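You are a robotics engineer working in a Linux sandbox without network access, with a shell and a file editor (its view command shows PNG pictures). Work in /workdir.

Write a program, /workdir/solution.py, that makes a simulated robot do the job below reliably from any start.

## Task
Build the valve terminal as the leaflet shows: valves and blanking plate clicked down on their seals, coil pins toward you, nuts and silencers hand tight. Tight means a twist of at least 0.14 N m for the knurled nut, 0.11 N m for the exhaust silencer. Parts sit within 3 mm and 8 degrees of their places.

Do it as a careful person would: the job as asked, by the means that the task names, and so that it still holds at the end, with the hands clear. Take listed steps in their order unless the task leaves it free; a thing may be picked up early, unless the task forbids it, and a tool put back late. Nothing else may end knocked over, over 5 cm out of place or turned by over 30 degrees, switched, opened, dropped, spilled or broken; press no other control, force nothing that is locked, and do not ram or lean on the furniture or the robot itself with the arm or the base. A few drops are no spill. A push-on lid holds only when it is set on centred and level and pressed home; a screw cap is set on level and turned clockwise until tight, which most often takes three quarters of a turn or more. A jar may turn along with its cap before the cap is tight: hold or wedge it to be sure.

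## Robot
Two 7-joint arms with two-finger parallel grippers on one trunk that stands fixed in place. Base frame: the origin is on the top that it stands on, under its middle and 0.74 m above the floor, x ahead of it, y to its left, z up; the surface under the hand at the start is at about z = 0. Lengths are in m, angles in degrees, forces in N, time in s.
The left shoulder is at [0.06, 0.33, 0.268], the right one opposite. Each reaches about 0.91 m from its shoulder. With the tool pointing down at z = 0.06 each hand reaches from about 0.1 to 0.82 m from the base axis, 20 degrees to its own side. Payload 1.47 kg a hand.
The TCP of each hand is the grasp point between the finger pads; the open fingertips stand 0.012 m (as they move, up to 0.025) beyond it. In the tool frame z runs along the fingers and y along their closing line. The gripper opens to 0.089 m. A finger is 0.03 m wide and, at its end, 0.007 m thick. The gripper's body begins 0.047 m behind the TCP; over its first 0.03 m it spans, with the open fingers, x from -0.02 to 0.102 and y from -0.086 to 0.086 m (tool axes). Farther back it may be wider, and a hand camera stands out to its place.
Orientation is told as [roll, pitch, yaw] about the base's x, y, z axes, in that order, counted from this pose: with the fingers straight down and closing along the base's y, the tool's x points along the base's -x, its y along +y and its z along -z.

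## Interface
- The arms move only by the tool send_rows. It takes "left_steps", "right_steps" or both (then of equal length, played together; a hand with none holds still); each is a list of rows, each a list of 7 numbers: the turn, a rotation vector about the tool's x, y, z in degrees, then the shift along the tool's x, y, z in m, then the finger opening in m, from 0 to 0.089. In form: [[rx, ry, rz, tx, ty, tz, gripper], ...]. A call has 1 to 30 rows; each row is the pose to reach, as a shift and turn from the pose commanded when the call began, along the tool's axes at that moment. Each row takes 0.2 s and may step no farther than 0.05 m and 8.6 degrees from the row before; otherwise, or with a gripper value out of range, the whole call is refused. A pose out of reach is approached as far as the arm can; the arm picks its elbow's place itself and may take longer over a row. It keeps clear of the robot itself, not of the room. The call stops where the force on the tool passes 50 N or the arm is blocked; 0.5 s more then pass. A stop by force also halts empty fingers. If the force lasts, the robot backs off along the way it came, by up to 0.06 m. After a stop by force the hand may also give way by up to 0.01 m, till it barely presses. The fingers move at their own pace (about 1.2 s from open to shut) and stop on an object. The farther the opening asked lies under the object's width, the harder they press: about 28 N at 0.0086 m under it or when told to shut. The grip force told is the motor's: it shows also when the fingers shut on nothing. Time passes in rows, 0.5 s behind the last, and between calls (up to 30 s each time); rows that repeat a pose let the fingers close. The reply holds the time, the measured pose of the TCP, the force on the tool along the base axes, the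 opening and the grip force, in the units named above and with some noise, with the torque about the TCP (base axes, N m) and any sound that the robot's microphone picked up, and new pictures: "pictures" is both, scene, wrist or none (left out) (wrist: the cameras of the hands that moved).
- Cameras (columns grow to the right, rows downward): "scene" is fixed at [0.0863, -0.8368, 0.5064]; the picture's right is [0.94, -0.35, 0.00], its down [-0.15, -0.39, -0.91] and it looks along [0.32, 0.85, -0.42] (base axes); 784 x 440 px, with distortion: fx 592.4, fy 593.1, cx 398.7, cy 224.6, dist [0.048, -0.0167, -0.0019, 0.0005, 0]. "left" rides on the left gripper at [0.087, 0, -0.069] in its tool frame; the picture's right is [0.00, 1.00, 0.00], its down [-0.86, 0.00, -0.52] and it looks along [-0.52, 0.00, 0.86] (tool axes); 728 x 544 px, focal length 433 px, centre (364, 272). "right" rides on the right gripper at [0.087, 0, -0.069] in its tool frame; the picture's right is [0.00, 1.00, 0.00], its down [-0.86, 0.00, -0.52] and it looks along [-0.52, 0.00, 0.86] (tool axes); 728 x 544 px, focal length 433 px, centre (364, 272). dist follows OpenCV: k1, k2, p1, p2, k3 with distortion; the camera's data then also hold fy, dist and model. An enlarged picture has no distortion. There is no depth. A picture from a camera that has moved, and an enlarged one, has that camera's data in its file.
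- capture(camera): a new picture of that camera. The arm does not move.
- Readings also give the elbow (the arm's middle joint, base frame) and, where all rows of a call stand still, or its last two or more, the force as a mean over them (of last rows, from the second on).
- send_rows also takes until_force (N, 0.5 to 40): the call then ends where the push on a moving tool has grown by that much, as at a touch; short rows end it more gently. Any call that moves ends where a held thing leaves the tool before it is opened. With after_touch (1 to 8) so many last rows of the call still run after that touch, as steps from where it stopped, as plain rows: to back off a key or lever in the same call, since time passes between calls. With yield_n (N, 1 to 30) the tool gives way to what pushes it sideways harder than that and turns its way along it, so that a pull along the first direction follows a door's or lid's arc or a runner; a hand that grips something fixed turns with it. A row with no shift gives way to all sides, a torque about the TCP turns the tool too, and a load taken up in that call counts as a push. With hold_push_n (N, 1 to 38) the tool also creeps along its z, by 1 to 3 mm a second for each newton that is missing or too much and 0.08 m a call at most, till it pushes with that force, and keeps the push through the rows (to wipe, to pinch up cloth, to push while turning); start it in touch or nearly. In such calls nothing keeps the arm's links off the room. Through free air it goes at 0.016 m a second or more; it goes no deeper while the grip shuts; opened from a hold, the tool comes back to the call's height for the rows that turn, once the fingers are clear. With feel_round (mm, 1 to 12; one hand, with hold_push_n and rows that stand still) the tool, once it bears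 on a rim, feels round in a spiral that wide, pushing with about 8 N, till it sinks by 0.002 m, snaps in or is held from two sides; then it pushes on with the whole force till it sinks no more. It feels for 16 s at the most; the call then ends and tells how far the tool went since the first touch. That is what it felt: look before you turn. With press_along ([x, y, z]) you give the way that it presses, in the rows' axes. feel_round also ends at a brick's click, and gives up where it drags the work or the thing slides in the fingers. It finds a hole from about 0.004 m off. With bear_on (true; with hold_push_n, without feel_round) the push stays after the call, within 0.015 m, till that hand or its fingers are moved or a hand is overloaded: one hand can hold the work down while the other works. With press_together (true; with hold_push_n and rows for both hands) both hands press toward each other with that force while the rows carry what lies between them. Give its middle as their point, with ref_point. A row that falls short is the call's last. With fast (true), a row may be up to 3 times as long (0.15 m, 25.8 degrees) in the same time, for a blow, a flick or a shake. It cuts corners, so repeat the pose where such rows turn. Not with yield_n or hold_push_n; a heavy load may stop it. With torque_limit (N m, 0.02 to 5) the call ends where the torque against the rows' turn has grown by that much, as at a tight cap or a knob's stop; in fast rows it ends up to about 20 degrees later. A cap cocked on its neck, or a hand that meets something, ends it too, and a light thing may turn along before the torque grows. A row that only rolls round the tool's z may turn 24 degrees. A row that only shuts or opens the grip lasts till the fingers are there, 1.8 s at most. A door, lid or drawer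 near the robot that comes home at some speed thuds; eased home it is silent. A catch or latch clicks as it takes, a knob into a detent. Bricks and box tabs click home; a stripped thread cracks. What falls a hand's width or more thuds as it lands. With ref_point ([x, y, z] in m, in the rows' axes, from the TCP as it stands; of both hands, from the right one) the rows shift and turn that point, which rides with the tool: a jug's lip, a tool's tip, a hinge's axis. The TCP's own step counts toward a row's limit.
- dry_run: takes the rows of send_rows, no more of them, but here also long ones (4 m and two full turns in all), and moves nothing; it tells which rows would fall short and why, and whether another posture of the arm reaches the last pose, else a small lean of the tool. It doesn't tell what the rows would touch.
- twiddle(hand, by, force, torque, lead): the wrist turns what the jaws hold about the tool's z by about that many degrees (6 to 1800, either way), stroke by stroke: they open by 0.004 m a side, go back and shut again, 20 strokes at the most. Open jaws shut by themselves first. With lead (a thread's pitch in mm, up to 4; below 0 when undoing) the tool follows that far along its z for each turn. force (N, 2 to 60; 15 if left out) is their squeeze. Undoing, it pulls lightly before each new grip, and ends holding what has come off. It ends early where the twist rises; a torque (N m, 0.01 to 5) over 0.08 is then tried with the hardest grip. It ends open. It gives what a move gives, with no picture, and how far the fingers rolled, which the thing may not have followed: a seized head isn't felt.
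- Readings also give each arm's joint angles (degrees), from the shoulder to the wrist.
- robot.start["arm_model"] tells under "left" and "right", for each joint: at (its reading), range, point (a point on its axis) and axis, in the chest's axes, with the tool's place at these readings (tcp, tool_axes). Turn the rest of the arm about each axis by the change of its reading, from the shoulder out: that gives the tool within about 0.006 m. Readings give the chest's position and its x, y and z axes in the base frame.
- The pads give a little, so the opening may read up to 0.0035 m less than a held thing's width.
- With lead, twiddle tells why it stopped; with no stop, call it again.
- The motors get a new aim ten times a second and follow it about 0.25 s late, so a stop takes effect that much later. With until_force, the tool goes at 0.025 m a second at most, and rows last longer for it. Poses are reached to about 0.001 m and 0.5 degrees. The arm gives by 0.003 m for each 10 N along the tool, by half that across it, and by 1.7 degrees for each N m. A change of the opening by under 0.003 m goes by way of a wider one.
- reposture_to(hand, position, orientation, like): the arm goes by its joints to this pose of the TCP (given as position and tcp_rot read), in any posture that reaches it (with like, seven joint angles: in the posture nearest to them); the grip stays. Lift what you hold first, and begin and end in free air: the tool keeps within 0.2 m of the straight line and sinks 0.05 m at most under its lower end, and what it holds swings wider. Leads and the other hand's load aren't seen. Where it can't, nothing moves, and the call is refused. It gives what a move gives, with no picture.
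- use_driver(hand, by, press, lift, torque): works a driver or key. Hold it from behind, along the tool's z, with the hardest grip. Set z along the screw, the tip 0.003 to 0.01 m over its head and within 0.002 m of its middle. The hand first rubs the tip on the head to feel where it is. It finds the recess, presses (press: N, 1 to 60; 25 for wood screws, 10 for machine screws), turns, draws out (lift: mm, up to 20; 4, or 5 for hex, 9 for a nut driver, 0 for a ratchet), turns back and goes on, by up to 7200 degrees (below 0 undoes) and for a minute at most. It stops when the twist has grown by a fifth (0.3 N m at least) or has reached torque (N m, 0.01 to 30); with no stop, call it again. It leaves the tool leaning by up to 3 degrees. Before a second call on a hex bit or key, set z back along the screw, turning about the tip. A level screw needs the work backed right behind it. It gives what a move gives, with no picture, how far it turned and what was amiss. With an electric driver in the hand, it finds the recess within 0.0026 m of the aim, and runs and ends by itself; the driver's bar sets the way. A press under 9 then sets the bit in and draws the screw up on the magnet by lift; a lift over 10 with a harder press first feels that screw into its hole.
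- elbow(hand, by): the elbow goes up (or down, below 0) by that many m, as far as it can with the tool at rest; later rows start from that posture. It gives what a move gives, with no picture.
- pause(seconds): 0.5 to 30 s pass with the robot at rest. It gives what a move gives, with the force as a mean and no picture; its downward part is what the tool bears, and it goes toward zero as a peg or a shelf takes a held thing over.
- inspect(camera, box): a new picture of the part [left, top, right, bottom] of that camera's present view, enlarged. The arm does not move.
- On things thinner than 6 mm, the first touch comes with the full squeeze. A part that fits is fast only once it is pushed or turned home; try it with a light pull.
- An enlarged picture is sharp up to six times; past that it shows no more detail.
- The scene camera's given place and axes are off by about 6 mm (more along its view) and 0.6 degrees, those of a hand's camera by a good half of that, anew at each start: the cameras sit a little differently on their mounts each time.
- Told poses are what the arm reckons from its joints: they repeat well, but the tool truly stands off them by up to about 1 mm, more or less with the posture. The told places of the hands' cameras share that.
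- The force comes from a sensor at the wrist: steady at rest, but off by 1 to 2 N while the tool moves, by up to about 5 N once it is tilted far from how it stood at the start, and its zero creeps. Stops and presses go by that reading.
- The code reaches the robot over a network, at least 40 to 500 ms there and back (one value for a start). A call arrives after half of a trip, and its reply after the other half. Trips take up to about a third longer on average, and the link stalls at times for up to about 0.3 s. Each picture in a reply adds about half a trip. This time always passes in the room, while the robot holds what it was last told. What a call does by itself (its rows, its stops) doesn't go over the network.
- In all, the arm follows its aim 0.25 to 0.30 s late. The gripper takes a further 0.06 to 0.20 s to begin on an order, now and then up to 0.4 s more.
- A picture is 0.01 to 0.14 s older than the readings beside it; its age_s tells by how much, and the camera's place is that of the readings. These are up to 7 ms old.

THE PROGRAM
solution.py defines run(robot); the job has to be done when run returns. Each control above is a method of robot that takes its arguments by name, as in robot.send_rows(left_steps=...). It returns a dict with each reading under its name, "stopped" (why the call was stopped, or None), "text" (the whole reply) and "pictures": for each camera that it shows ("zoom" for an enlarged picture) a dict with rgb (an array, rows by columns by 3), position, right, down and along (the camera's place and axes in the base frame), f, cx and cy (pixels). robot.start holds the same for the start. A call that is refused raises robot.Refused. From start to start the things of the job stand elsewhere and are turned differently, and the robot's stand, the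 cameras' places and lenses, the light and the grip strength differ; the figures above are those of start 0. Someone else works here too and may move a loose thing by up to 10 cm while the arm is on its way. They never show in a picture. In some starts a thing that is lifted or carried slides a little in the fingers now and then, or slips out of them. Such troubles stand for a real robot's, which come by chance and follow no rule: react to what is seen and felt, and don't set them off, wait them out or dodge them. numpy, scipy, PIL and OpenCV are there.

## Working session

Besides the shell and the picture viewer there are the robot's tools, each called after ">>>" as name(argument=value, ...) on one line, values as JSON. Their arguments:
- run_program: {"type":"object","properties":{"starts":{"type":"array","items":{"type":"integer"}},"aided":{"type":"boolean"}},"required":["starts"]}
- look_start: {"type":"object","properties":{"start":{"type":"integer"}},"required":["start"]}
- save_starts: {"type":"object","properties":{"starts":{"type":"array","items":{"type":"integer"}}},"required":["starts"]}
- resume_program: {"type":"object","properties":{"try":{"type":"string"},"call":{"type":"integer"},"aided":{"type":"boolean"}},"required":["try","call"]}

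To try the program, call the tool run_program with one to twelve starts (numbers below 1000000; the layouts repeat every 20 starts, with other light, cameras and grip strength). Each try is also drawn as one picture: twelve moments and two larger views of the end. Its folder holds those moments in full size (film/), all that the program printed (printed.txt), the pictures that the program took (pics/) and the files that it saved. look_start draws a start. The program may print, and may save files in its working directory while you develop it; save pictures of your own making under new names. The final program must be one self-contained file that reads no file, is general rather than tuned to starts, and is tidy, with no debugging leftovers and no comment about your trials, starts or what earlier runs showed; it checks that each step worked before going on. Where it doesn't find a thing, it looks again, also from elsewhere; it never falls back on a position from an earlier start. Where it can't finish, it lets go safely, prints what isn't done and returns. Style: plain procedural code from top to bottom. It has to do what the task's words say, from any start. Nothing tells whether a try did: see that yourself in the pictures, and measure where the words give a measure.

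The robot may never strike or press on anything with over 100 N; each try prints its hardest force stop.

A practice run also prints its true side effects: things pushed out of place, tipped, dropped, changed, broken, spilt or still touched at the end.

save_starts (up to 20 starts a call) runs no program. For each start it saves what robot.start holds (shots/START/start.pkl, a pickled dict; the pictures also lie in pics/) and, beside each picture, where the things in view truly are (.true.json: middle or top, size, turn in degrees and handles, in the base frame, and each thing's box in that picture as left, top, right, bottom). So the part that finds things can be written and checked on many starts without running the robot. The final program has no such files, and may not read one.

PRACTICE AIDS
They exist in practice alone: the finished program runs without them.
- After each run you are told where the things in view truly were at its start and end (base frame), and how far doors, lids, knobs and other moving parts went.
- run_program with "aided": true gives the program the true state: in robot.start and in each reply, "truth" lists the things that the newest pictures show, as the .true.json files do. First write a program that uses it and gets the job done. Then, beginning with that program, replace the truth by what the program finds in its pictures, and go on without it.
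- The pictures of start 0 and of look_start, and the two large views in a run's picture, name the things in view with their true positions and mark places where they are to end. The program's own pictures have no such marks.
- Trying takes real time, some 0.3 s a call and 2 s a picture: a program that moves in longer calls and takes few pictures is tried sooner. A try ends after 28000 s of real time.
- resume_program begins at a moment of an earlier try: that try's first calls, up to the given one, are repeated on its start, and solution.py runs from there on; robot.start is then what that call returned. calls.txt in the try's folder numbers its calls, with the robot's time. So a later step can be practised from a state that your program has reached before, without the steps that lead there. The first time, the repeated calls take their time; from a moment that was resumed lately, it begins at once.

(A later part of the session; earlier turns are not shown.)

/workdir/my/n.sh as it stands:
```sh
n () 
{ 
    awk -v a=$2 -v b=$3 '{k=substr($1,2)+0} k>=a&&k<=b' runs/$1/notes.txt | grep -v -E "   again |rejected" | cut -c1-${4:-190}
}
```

```bash
cd /workdir; cat my/show.py; sed -n '/^66[0-9] /p;/^67[0-9] /p;/^68[0-9] /p;/^72[0-9] /p;/^73[0-9] /p;/^74[0-9] /p' runs/024_start58/trace.txt | cut -c1-220; python3 my/show.py 024_start58 660 662 668 720
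```

```text
#!/usr/bin/env python3
# show.py run_dir call [call...]  -> my/t.png with overlays
exec(open('/workdir/my/off.py').read())
def load(d,n):
    v=pickle.load(open(f'{d}/v{n:03d}.pkl','rb'))
    N=sorted(int(os.path.basename(f)[1:-4]) for f in glob.glob(f'{d}/v*.pkl'))
    F=sorted(glob.glob(f'{d}/pics/*.png'),key=lambda f:int(os.path.basename(f).split('_')[0]))
    i=len(F)+N.index(n)-len(N)
    for j in sorted(range(len(F)),key=lambda j:abs(j-i)):
        if np.abs(np.array(json.load(open(F[j][:-4]+'.json'))['position'])*1000-v['told'][:3,3]).max()<.06: break
    v['rgb']=cv2.imread(F[j])[:,:,::-1].copy();v['file']=F[j];v['bytes']=v['rgb'].tobytes()
    v['open']=np.ones(v['rgb'].shape[:2],bool);v['fingers']=finger_shape(v['width']),v['tool'];v['open']=~outline_mask(v,[v['fingers']],3)
    c=v['cell'];c['fixed']=[(SHAPES[k],p) for k,p in c['fixed']];c['clutter']=c['clutter'].astype(float)
    return v
if __name__=='__main__':
    ims=[];d=None;plainly=False
    for a in sys.argv[1:]:
        if a=='p': plainly=True;continue
        if not a.isdigit(): d=a if '/' in a else 'runs/'+a;continue
        v=load(d,int(a));im=(255*(v['rgb'][:,:,::-1]/255)**.75).astype(np.uint8).copy()
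        for p in [] if plainly else v['cell']['parts']:
            draw(im,v,SHAPES[p['kind']],p['pose'],(0,255,0) if p['mounted'] else (0,0,255))
        cv2.putText(im,d[5:]+' '+a,(4,16),0,.55,(0,255,255));ims.append(im)
    cols=min(len(ims),3 if len(ims)!=4 else 2);ims+=[ims[0]*0]*(-len(ims)%cols)
    im=np.vstack([np.hstack(ims[i:i+cols]) for i in range(0,len(ims),cols)])
    cv2.imwrite('/workdir/my/t.png',cv2.resize(im,None,fx=.7,fy=.7,interpolation=cv2.INTER_AREA) if cols==3 else im)
661 1274.3 right <393.4 40.5 95.0 y-26> [-3.6 0.50 -0.31] w 19.6 25.7 F [-0.20 -0.30 -0.20] J [33, 16, 16, 120, -6, 44, -102] {} []
663 1276.2 right <388.7 42.1 96.1 y-26 l15> [-3.3 0.10 -0.57] w 19.6 26.1 F [0.00 -0.50 -0.50] J [42, 15, 12, 123, -26, 43, -81] {} []
665 1277.5 right <392.8 40.9 94.0 y-27 l5> [-4.3 1.1 -0.42] w 19.6 26.7 F [0.00 -0.30 -0.40] J [36, 16, 14, 122, -13, 43, -94] {} []
667 1278.7 right <393.3 39.4 93.7 y-27 l5> [-3.8 -0.01 -0.82] w 19.6 25.6 F [-0.10 -0.40 -0.40] J [36, 16, 14, 122, -13, 43, -95] {} []
669 1280.8 right <393.2 39.4 88.8 y-27 l5> [-3.9 -0.01 10.7] w 19.6 26.1 F [-0.10 -0.40 0.40] J [36, 16, 14, 122, -13, 42, -94] {'until_force': 3.5} ["stopped in row 6 (right hand): the force on the tool changed by as mu
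670 1298.0 right <393.8 36.4 88.8 y-28 l5> [0.60 -3.0 0.00] w 19.2 26.2 F [0.60 -0.30 2.6] J [34, 16, 15, 122, -13, 42, -93] {'hold_push_n': 4, 'feel_round': 3} ['the right tool went since the first touch: [0.0003, -0.00
671 1300.7 right <392.7 36.9 99.4 y-27 l5> [-1.1 0.50 -1.4] w 19.2 26.1 F [0.10 -0.50 -0.30] J [34, 15, 16, 122, -13, 43, -95] {'until_force': 9} []
672 1302.8 right <389.2 41.8 108.6 y-25 l5> [-1.1 -0.23 -1.6] w 19.2 25.8 F [0.00 -0.40 -0.40] J [34, 14, 17, 121, -12, 45, -96] {'fast': True} []
674 1304.5 right <390.7 42.3 93.8 y-26 l5> [-1.1 0.32 -2.1] w 19.2 26.2 F [-0.10 -0.30 -0.30] J [34, 16, 16, 122, -13, 43, -94] {} []
676 1305.7 right <391.9 44.4 94.9 y-26 l5> [-0.97 0.63 -1.3] w 19.2 26.5 F [0.00 -0.30 -0.60] J [34, 16, 16, 121, -13, 43, -94] {} []
678 1307.9 right <391.4 44.1 88.7 y-26 l5> [-1.5 0.33 10.2] w 19.2 26.2 F [0.00 -0.20 0.00] J [34, 17, 16, 122, -14, 42, -94] {'until_force': 3.5} ["stopped in row 6 (right hand): the force on the tool changed by as much
679 1325.2 right <391.7 41.2 88.6 y-27 l5> [0.30 -2.9 -0.10] w 19.2 25.6 F [0.80 -0.10 4.2] J [33, 16, 17, 122, -14, 42, -92] {'hold_push_n': 4, 'feel_round': 3} ['the right tool went since the first touch: [0.0001, -0.0
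680 1327.8 right <390.3 41.5 99.1 y-27 l5> [-1.4 0.30 -1.5] w 19.2 26.4 F [-0.10 -0.30 -0.50] J [33, 15, 18, 122, -14, 44, -94] {'until_force': 9} []
681 1329.9 right <389.2 42.0 108.5 y-26 l4> [-0.97 -0.07 -1.7] w 19.2 26.4 F [0.00 -0.20 -0.50] J [32, 14, 18, 121, -13, 45, -95] {'fast': True} []
683 1331.6 right <390.2 42.0 94.2 y-27 l4> [-1.7 -0.03 -1.5] w 19.2 25.9 F [0.00 -0.30 -0.40] J [32, 16, 18, 122, -14, 43, -94] {} []
685 1332.9 right <392.8 41.7 94.3 y-27 l5> [-1.5 0.24 -1.7] w 19.2 26.5 F [0.00 -0.40 -0.30] J [32, 16, 18, 122, -14, 43, -94] {} []
687 1335.1 right <393.5 41.5 88.6 y-27 l5> [-0.83 0.04 9.7] w 19.2 26.3 F [-0.10 -0.40 0.30] J [32, 17, 18, 122, -14, 42, -94] {'until_force': 3.5} ["stopped in row 6 (right hand): the force on the tool changed by as muc
688 1352.4 right <393.8 39.3 88.7 y-27 l5> [0.30 -2.2 0.10] w 19.2 26.1 F [0.30 0.30 2.9] J [31, 17, 19, 122, -15, 42, -93] {'hold_push_n': 4, 'feel_round': 3} ['the right tool went since the first touch: [0.0002, -0.002
689 1355.1 right <393.2 39.1 99.3 y-27 l5> [-0.60 -0.20 -1.4] w 19.2 26.1 F [-0.10 -0.20 -0.20] J [31, 15, 19, 122, -14, 44, -94] {'until_force': 9} []
721 1403.3 right <389.8 42.3 83.0 y-26> [-0.03 0.44 1.7] w 19.6 24.3 F [-0.60 -0.20 0.10] J [22, 19, 28, 121, -13, 43, -96] {'until_force': 3.5} ["stopped in row 12 (right hand): the force on the tool changed by as much 
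722 1409.4 right <390.8 41.3 82.2 y118> [-3.3 3.6 -0.79] w 19.6 24.6 F [-6.4 5.4 2.0] J [50, 17, -2, 121, 2, 42, 109] {'hold_push_n': 3, 'torque_limit': 0.07} []
723 1413.1 right <392.6 40.0 75.9 y-42> [0.06 -0.61 -1.6] w 24.4 0.0 F [0.20 -0.60 0.00] J [21, 20, 28, 121, -14, 42, -80] {'fast': True} []
724 1414.4 right <392.7 39.8 75.9 y-42> [0.16 -0.81 -1.6] w 19.6 9.0 F [0.00 -0.80 0.10] J [21, 20, 28, 121, -14, 42, -80] {} []
725 1417.9 right <388.8 43.6 74.7 y138> [-3.7 3.0 -2.2] w 19.2 9.4 F [-5.0 2.8 0.20] J [47, 18, 2, 122, 0, 40, 91] {'fast': True, 'torque_limit': 0.07} []
726 1421.4 right <393.7 39.4 75.9 y-42> [1.2 -1.2 -1.6] w 24.8 0.0 F [-0.30 0.10 -0.10] J [19, 20, 30, 121, -15, 42, -80] {'fast': True} []
727 1422.8 right <392.6 40.0 75.8 y-42> [0.06 -0.61 -1.7] w 19.6 8.2 F [-1.7 0.60 0.40] J [19, 20, 30, 121, -15, 42, -80] {} []
728 1426.3 right <389.7 42.5 74.9 y138> [-2.8 1.9 -2.0] w 19.2 7.8 F [-4.3 3.7 0.10] J [46, 18, 3, 122, -1, 41, 91] {'fast': True, 'torque_limit': 0.07} []
729 1429.8 right <393.3 39.5 75.6 y-42> [0.76 -1.1 -1.9] w 24.8 0.0 F [-0.10 -0.20 0.30] J [18, 20, 31, 121, -15, 42, -79] {'fast': True} []
730 1431.1 right <392.9 39.7 75.6 y-42> [0.36 -0.91 -1.9] w 19.6 8.6 F [-1.1 -1.7 0.30] J [18, 20, 31, 121, -15, 42, -79] {} []
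731 1434.2 right <389.5 42.9 74.6 y138> [-3.0 2.3 -2.3] w 19.2 7.9 F [-5.5 3.4 0.10] J [44, 18, 4, 121, -1, 41, 91] {'fast': True, 'torque_limit': 0.07} []
732 1437.7 right <393.0 39.7 76.0 y-42> [0.46 -0.91 -1.5] w 24.8 0.1 F [-0.30 -0.30 0.10] J [17, 21, 32, 121, -16, 42, -79] {'fast': True} []
733 1439.2 right <392.9 39.9 76.4 y-42> [0.36 -0.71 -1.1] w 19.2 8.7 F [-0.60 -0.70 0.40] J [17, 20, 32, 121, -16, 42, -79] {} []
734 1443.4 right <389.2 43.1 74.8 y138> [-3.3 2.5 -2.1] w 19.2 8.3 F [-5.1 3.1 0.30] J [44, 18, 5, 121, -2, 41, 91] {'fast': True, 'torque_limit': 0.07} []
735 1447.1 right <392.5 39.9 75.7 y-42> [-0.04 -0.71 -1.8] w 24.8 0.2 F [-0.10 -0.70 0.10] J [16, 21, 33, 121, -17, 42, -78] {'fast': True} []
736 1448.4 right <392.7 39.9 76.0 y-42> [0.16 -0.71 -1.5] w 19.6 8.2 F [-0.80 -1.2 0.30] J [16, 21, 33, 121, -17, 42, -78] {} []
737 1451.5 right <390.1 42.8 74.6 y138> [-2.4 2.2 -2.3] w 19.6 8.6 F [-4.1 2.6 0.20] J [43, 18, 5, 121, -2, 41, 92] {'fast': True, 'torque_limit': 0.07} []
738 1455.1 right <393.1 40.0 75.7 y-42> [0.56 -0.61 -1.8] w 24.8 0.1 F [-0.40 -0.20 0.00] J [16, 21, 33, 121, -17, 42, -78] {'fast': True} []
739 1456.4 right <393.1 39.8 75.6 y-42> [0.56 -0.81 -1.9] w 19.6 8.2 F [-0.50 -0.90 0.30] J [16, 21, 33, 121, -17, 42, -78] {} []
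740 1460.0 right <393.2 41.8 75.3 y-180> [0.66 1.2 -1.6] w 19.2 8.6 F [1.6 0.80 0.20] J [37, 18, 12, 122, -5, 40, 51] {'fast': True, 'torque_limit': 0.07} ['stopped in row 10 (right hand): the torque grew by the amount a
741 1462.5 right <390.7 40.9 77.6 y-55> [-1.8 0.29 0.09] w 24.8 0.2 F [0.00 -0.40 0.20] J [18, 20, 31, 121, -16, 43, -66] {'fast': True} []
743 1476.8 right <390.5 41.4 77.6 y-78> [0.00 0.00 0.00] w 32.0 0.1 F [0.00 -0.40 0.10] J [22, 20, 28, 121, -13, 42, -44] {} []
744 1478.1 right <390.5 40.9 98.0 y-78> [-0.03 -0.51 0.40] w 32.0 0.1 F [-0.20 -0.20 -0.40] J [21, 17, 28, 121, -11, 45, -45] {} []
745 1479.3 right <390.8 41.0 142.7 y-78> [0.19 -0.42 0.10] w 32.0 0.0 F [-0.40 -0.30 0.40] J [20, 12, 30, 118, -8, 51, -48] {} []
748 1482.8 right <491.7 -222.2 128.6 y-60> [0.63 0.23 -0.59] w 29.2 0.1 F [-0.30 -0.20 -0.10] J [-2, 4, 16, 130, -1, 46, -105] {'fast': True} []
```

View /workdir/my/t.png

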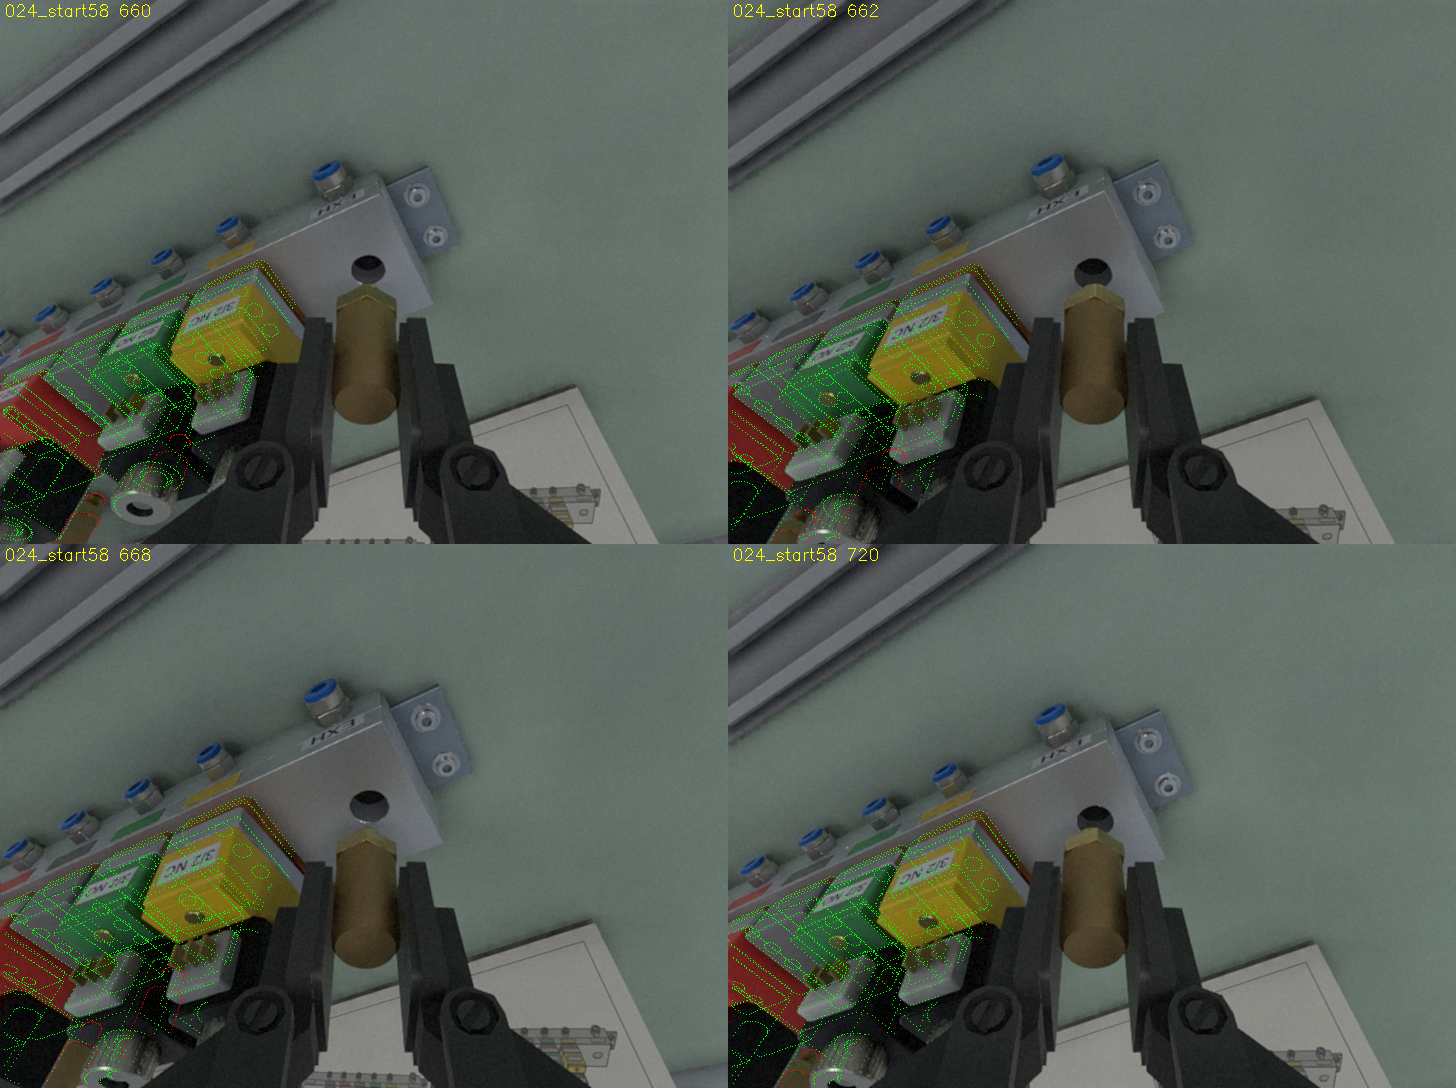

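```bash
cd /workdir; . my/n.sh; n 024_start58 413 540 200; awk '$1>=424 && $1<=475' runs/024_start58/trace.txt | cut -c1-200; python3 my/show.py 024_start58 413 427 473 487
```

```text
#414 plan right direct 0.33 w 18.6 <472.4 -53.1 0.0 y-0> <472.4 -53.1 26.7 y-140> <398.4 -7.7 118.0 y-31> <398.4 -7.7 91.3 y109> 0
#416 close look True True [0.54 0.15 0.00] 0.00 
#419 held 0.96 1.0 change [-0.01 0.02 -0.01] [0.00 -0.03 0.00] [0.65]
#423 held 0.93 1.0 change [-0.01 0.00 -0.01] [-0.00 -0.04 -0.00] [0.55 0.50 0.47 0.44 0.45 0.36]
#423 marks 0.82 [0.07 -0.16 -0.04]
#423 off [-0.76 0.20 30.8] [0.17 -0.02 -0.26]
#425 held 0.92 1.0 change [0.06 -0.01 -0.00] [-0.00 -0.02 0.00] [0.53 0.48 0.45 0.42 0.42 0.35]
#425 marks 0.86 [0.17 -0.14 -0.15]
#425 off [-0.61 0.24 14.9] [0.16 -0.00 -0.30]
#427 held 0.92 1.0 change [0.03 0.00 -0.00] [-0.00 -0.02 0.00] [0.54 0.48 0.46 0.43 0.43 0.35]
#427 off [0.35 -0.30 15.0] [0.13 -0.02 -0.32]
#428 lowered [1.0 -0.33 7.9] [0.40 -0.10 -0.60]
#429 first 7.0 [-0.70 -0.90 2.8]
#462    > stopped in row 10 (right hand): the torque grew by the amount asked; the commanded pose is now the measured one
#464 twiddle 10 [fingers rolled: 30.0 strokes: 1] 28.4 <399.6 -8.2 120.3 y-55> <399.3 -7.7 119.9 y-85>
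#467    > stopped in row 4 (right hand): the torque grew by the amount asked; the commanded pose is now the measured one
#469 twiddle 11 [fingers rolled: 2.0 strokes: 2 stopped: the twist at the wrist rose to the torque asked for] 28.4 <399.6 -8.2 120.3 y-55> <399.3 -8.3 120.6 y-61>
#473 marks 0.73 [0.19 -0.06 -0.05]
#473 sits 0.67 1.0 [-0.10 -0.45 0.12] [-0.98 -0.01 -0.00] 
#473 ===== 15 nut grey t 833.6 real 1236
#474 plan right direct 28.7 w 18.6 <348.0 -183.6 0.0 y-0> <339.5 -186.6 26.7 y20> <390.9 -38.6 118.0 y-34> <398.4 -43.7 91.3 y-54> 0
#476 close look True True [0.27 -0.30 0.00] 0.00 
#479 held 0.90 1.0 change [0.01 -0.02 -0.01] [-0.00 -0.04 -0.00] [0.47]
#483 held 0.95 1.0 change [-0.06 -0.01 -0.00] [-0.00 -0.03 0.00] [0.56 0.50 0.48 0.46 0.43 0.37]
#483 marks 0.86 [0.49 -0.21 0.00]
#483 off [-1.5 1.2 30.9] [0.21 -0.20 0.33]
#485 held 0.93 1.0 change [-0.07 0.02 -0.00] [-0.00 -0.02 -0.00] [0.56 0.50 0.50 0.46 0.46 0.44]
#485 marks 0.87 [0.41 -0.20 0.02]
#485 off [0.45 -0.24 14.6] [0.21 -0.20 0.33]
#487 held 0.93 1.0 change [0.03 0.01 -0.00] [-0.00 -0.02 -0.00] [0.56 0.51 0.50 0.46 0.45 0.43]
#487 off [0.34 -0.20 14.7] [0.20 -0.22 0.34]
#488 lowered [1.00 -0.51 7.7] [0.20 -0.30 -0.50]
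#489    > stopped in row 4 (right hand): the torque grew by the amount asked; the commanded pose is now the measured one
#489 first 9.0 [-2.1 -1.8 3.3]
#492    > stopped in row 2 (right hand): the torque grew by the amount asked; the commanded pose is now the measured one
#494 twiddle 0 [fingers rolled: 30.0 strokes: 1] 28.4 <399.2 -44.4 120.5 y-55> <399.2 -43.2 126.4 y-85>
#530    > stopped in row 9 (right hand): the torque grew by the amount asked; the commanded pose is now the measured one
#532 twiddle 12 [fingers rolled: 11.0 strokes: 2 stopped: the twist at the wrist rose to the torque asked for] 28.4 <399.2 -44.4 120.5 y-55> <399.2 -45.4 120.9 y-76>
#536 marks 0.70 [-0.03 0.04 -0.06]
#536 sits 0.76 1.0 [0.03 -0.12 0.05] [-0.37 0.02 -0.00] 
#536 ===== 16 nut grey t 979.1 real 1476
#537 plan right direct 0.02 w 18.6 <227.6 -21.5 0.0 y-0> <227.6 -21.5 26.7 y-20> <398.4 -115.7 118.0 y-43> <398.4 -115.7 91.3 y-23> 0
#539 close look True True [-0.10 0.02 0.00] 0.00 
424 714.2 right <398.7 -8.1 133.1 y-32> [-0.42 -0.16 -0.37] w 18.8 24.0 F [-0.50 -0.10 0.10] J [-4, 10, 49, 126, -10, 48, -97] {} []
426 715.5 right <399.6 -8.5 133.2 y-32> [0.12 -0.42 -0.36] w 18.8 24.4 F [-0.50 -0.20 -0.10] J [-4, 10, 49, 126, -10, 48, -98] {} []
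428 718.0 right <399.6 -8.3 126.0 y-32> [0.12 -0.22 7.6] w 18.8 24.2 F [0.40 -0.10 -0.60] J [-4, 11, 48, 126, -11, 47, -97] {'until_force': 3.5} ["stopped in row 8 (right hand): the force on the tool 
429 724.1 right <399.8 -8.3 125.1 y112> [0.26 -0.12 -0.90] w 18.8 23.7 F [-0.70 -0.90 2.8] J [19, 8, 25, 126, -5, 47, 115] {'hold_push_n': 3, 'torque_limit': 0.07} []
430 727.4 right <399.9 -8.7 119.4 y-46> [0.33 -0.46 -0.95] w 24.0 0.1 F [-0.50 -0.40 -0.10] J [3, 11, 42, 126, -10, 46, -83] {'fast': True} []
431 728.8 right <399.8 -8.3 119.6 y-46> [0.23 -0.06 -0.75] w 18.4 8.3 F [-0.60 -0.50 0.00] J [3, 11, 42, 126, -10, 46, -83] {} []
432 731.5 right <399.7 -8.5 118.9 y134> [0.13 -0.26 -0.82] w 18.4 7.5 F [-0.40 -0.10 0.00] J [21, 9, 23, 126, -4, 46, 93] {'fast': True, 'torque_limit': 0.07} []
433 734.8 right <400.0 -8.2 119.5 y-46> [0.43 0.04 -0.85] w 23.6 0.0 F [-0.30 -0.80 0.00] J [2, 11, 43, 126, -11, 47, -82] {'fast': True} []
434 736.2 right <399.9 -8.2 119.3 y-46> [0.33 0.04 -1.0] w 18.4 8.3 F [-0.80 -0.50 0.20] J [2, 11, 43, 126, -11, 47, -82] {} []
435 738.9 right <399.6 -8.2 118.9 y134> [0.03 0.04 -0.82] w 18.4 8.4 F [-0.20 -0.10 0.10] J [20, 9, 23, 126, -5, 46, 93] {'fast': True, 'torque_limit': 0.07} []
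436 742.1 right <399.9 -8.4 119.2 y-46> [0.33 -0.16 -1.1] w 23.6 0.1 F [-0.50 -0.30 0.10] J [1, 11, 43, 126, -11, 46, -82] {'fast': True} []
437 743.5 right <399.8 -8.3 119.2 y-46> [0.23 -0.06 -1.1] w 18.4 9.3 F [-0.70 -0.40 0.10] J [1, 11, 43, 126, -11, 46, -83] {} []
438 746.2 right <399.6 -8.4 118.5 y133> [0.03 -0.16 -1.2] w 18.4 8.3 F [-0.30 -0.10 0.20] J [20, 9, 24, 126, -5, 46, 94] {'fast': True, 'torque_limit': 0.07} []
439 749.3 right <399.3 -8.0 119.8 y-46> [-0.27 0.24 -0.55] w 23.6 0.1 F [-0.30 -0.50 -0.20] J [1, 11, 43, 126, -11, 46, -82] {'fast': True} []
440 750.7 right <399.3 -8.0 119.8 y-46> [-0.27 0.24 -0.55] w 18.4 8.6 F [-0.30 -0.40 -0.20] J [1, 11, 43, 126, -10, 46, -82] {} []
441 753.4 right <400.0 -8.5 119.1 y134> [0.43 -0.26 -0.62] w 18.4 8.7 F [-0.10 -0.30 0.30] J [20, 9, 24, 126, -5, 46, 93] {'fast': True, 'torque_limit': 0.07} []
442 756.6 right <399.7 -8.5 119.4 y-46> [0.13 -0.26 -0.95] w 24.0 0.1 F [-0.30 -0.30 0.10] J [1, 11, 44, 126, -11, 46, -83] {'fast': True} []
443 758.0 right <399.9 -8.6 119.5 y-46> [0.33 -0.36 -0.85] w 18.4 8.6 F [0.00 -0.20 0.10] J [1, 11, 44, 126, -10, 46, -83] {} []
444 760.7 right <399.5 -8.4 118.9 y133> [-0.07 -0.16 -0.82] w 18.4 8.0 F [-0.10 0.00 0.00] J [20, 9, 24, 126, -5, 46, 93] {'fast': True, 'torque_limit': 0.07} []
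445 763.8 right <399.9 -8.7 119.3 y-46> [0.33 -0.46 -1.0] w 23.6 0.2 F [0.00 -0.50 -0.20] J [4, 10, 40, 126, -9, 46, -84] {'fast': True} []
446 765.1 right <399.7 -8.2 119.3 y-46> [0.13 0.04 -1.0] w 18.4 8.4 F [-0.20 -0.30 -0.10] J [4, 10, 40, 126, -9, 46, -83] {} []
447 767.7 right <399.7 -8.4 118.6 y134> [0.13 -0.16 -1.1] w 18.4 8.2 F [-0.10 -0.50 0.10] J [22, 9, 22, 126, -4, 46, 93] {'fast': True, 'torque_limit': 0.07} []
448 770.8 right <399.3 -8.5 119.8 y-46> [-0.27 -0.26 -0.55] w 23.6 0.1 F [-0.40 -0.20 0.00] J [2, 11, 42, 126, -10, 46, -83] {'fast': True} []
449 772.1 right <399.2 -8.5 119.7 y-46> [-0.37 -0.26 -0.65] w 18.0 8.4 F [0.00 -0.20 0.10] J [2, 11, 42, 126, -10, 46, -83] {} []
450 774.8 right <399.7 -8.5 119.2 y134> [0.13 -0.26 -0.52] w 18.0 8.4 F [-0.10 -0.10 -0.20] J [21, 9, 23, 126, -5, 46, 93] {'fast': True, 'torque_limit': 0.07} []
451 777.9 right <399.7 -8.0 119.8 y-46> [0.13 0.24 -0.55] w 23.6 0.0 F [-0.30 -0.40 0.10] J [2, 11, 43, 126, -11, 47, -82] {'fast': True} []
452 779.4 right <399.9 -8.3 119.7 y-46> [0.33 -0.06 -0.65] w 18.0 8.3 F [-0.50 -0.50 0.30] J [2, 11, 43, 126, -11, 47, -82] {} []
453 782.0 right <399.3 -8.1 118.9 y133> [-0.27 0.14 -0.82] w 18.0 8.0 F [-0.10 -0.20 0.20] J [20, 9, 23, 126, -5, 46, 94] {'fast': True, 'torque_limit': 0.07} []
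454 785.1 right <399.5 -7.8 119.4 y-46> [-0.07 0.44 -0.95] w 23.6 0.1 F [-0.40 -0.30 0.20] J [2, 11, 42, 126, -10, 46, -83] {'fast': True} []
455 786.4 right <399.6 -8.1 119.9 y-46> [0.03 0.14 -0.45] w 18.0 8.7 F [0.00 -0.80 1.1] J [2, 11, 42, 126, -10, 46, -83] {} []
456 789.1 right <399.4 -8.4 118.9 y134> [-0.17 -0.16 -0.82] w 18.0 8.4 F [-0.50 -0.20 -0.10] J [21, 9, 23, 126, -5, 46, 94] {'fast': True, 'torque_limit': 0.07} []
457 792.3 right <399.4 -7.8 119.4 y-46> [-0.17 0.44 -0.95] w 23.6 0.1 F [-0.10 -0.60 0.10] J [2, 11, 42, 126, -11, 46, -82] {'fast': True} []
458 793.6 right <399.5 -7.9 119.3 y-46> [-0.07 0.34 -1.0] w 18.0 9.0 F [-0.60 -0.50 0.00] J [2, 11, 42, 126, -10, 46, -83] {} []
459 796.3 right <399.5 -8.1 118.8 y134> [-0.07 0.14 -0.92] w 18.0 8.6 F [0.00 -0.10 0.20] J [21, 9, 23, 126, -5, 46, 94] {'fast': True, 'torque_limit': 0.07} []
460 799.5 right <399.8 -7.5 119.8 y-46> [0.23 0.74 -0.55] w 23.6 0.0 F [-0.40 -0.90 0.00] J [2, 11, 43, 126, -11, 47, -82] {'fast': True} []
461 801.0 right <399.7 -7.6 119.6 y-46> [0.13 0.64 -0.75] w 18.0 8.0 F [-0.60 -0.70 -0.10] J [2, 11, 43, 126, -11, 47, -82] {} []
462 804.0 right <399.5 -7.9 119.1 y170> [-0.07 0.34 -0.62] w 18.4 8.5 F [-0.10 -0.50 0.30] J [18, 9, 26, 126, -6, 46, 58] {'fast': True, 'torque_limit': 0.07} ['stopped in row 10 (right hand): the tor
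463 806.4 right <399.7 -8.0 120.0 y-55> [0.13 0.24 -0.35] w 23.6 0.0 F [0.00 -0.50 0.00] J [6, 10, 38, 126, -9, 46, -75] {'fast': True} []
465 814.2 right <399.8 -8.8 120.9 y-46> [0.23 -0.56 0.55] w 23.6 0.1 F [-0.30 -0.60 -0.50] J [5, 10, 39, 126, -8, 46, -84] {'fast': True} []
466 815.7 right <400.0 -8.7 120.8 y-46> [0.43 -0.46 0.45] w 18.8 10.0 F [0.00 -0.60 -0.20] J [5, 10, 39, 126, -8, 46, -84] {} []
467 817.0 right <400.0 -8.8 120.8 y-62> [0.43 -0.56 1.1] w 18.8 9.9 F [0.20 -0.80 0.10] J [7, 10, 37, 126, -8, 46, -69] {'fast': True, 'torque_limit': 0.07} ['stopped in row 4 (right hand): the torque
468 818.4 right <399.3 -8.4 120.8 y-55> [-0.27 -0.16 0.45] w 23.2 0.2 F [-0.40 -0.40 -0.20] J [7, 10, 38, 126, -8, 46, -75] {'fast': True} []
470 831.1 right <399.3 -8.3 120.6 y-61> [0.00 0.00 0.00] w 31.2 0.1 F [0.00 -0.40 0.10] J [8, 10, 37, 126, -8, 46, -69] {} []
471 832.3 right <398.6 -8.2 140.8 y-61> [-0.72 0.13 0.20] w 31.2 0.0 F [-0.20 -0.40 -0.20] J [7, 7, 37, 125, -6, 49, -71] {} []
472 833.6 right <399.0 -8.3 186.1 y-61> [-0.35 0.10 0.50] w 31.2 0.1 F [-0.10 -0.50 0.10] J [6, 3, 38, 122, -2, 56, -74] {} []
475 839.3 right <339.4 -186.5 105.0 y20> [-0.10 0.14 0.06] w 28.4 0.0 F [-0.30 -0.30 -0.30] J [21, -18, 6, 158, 3, 40, -176] {'fast': True} []
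```

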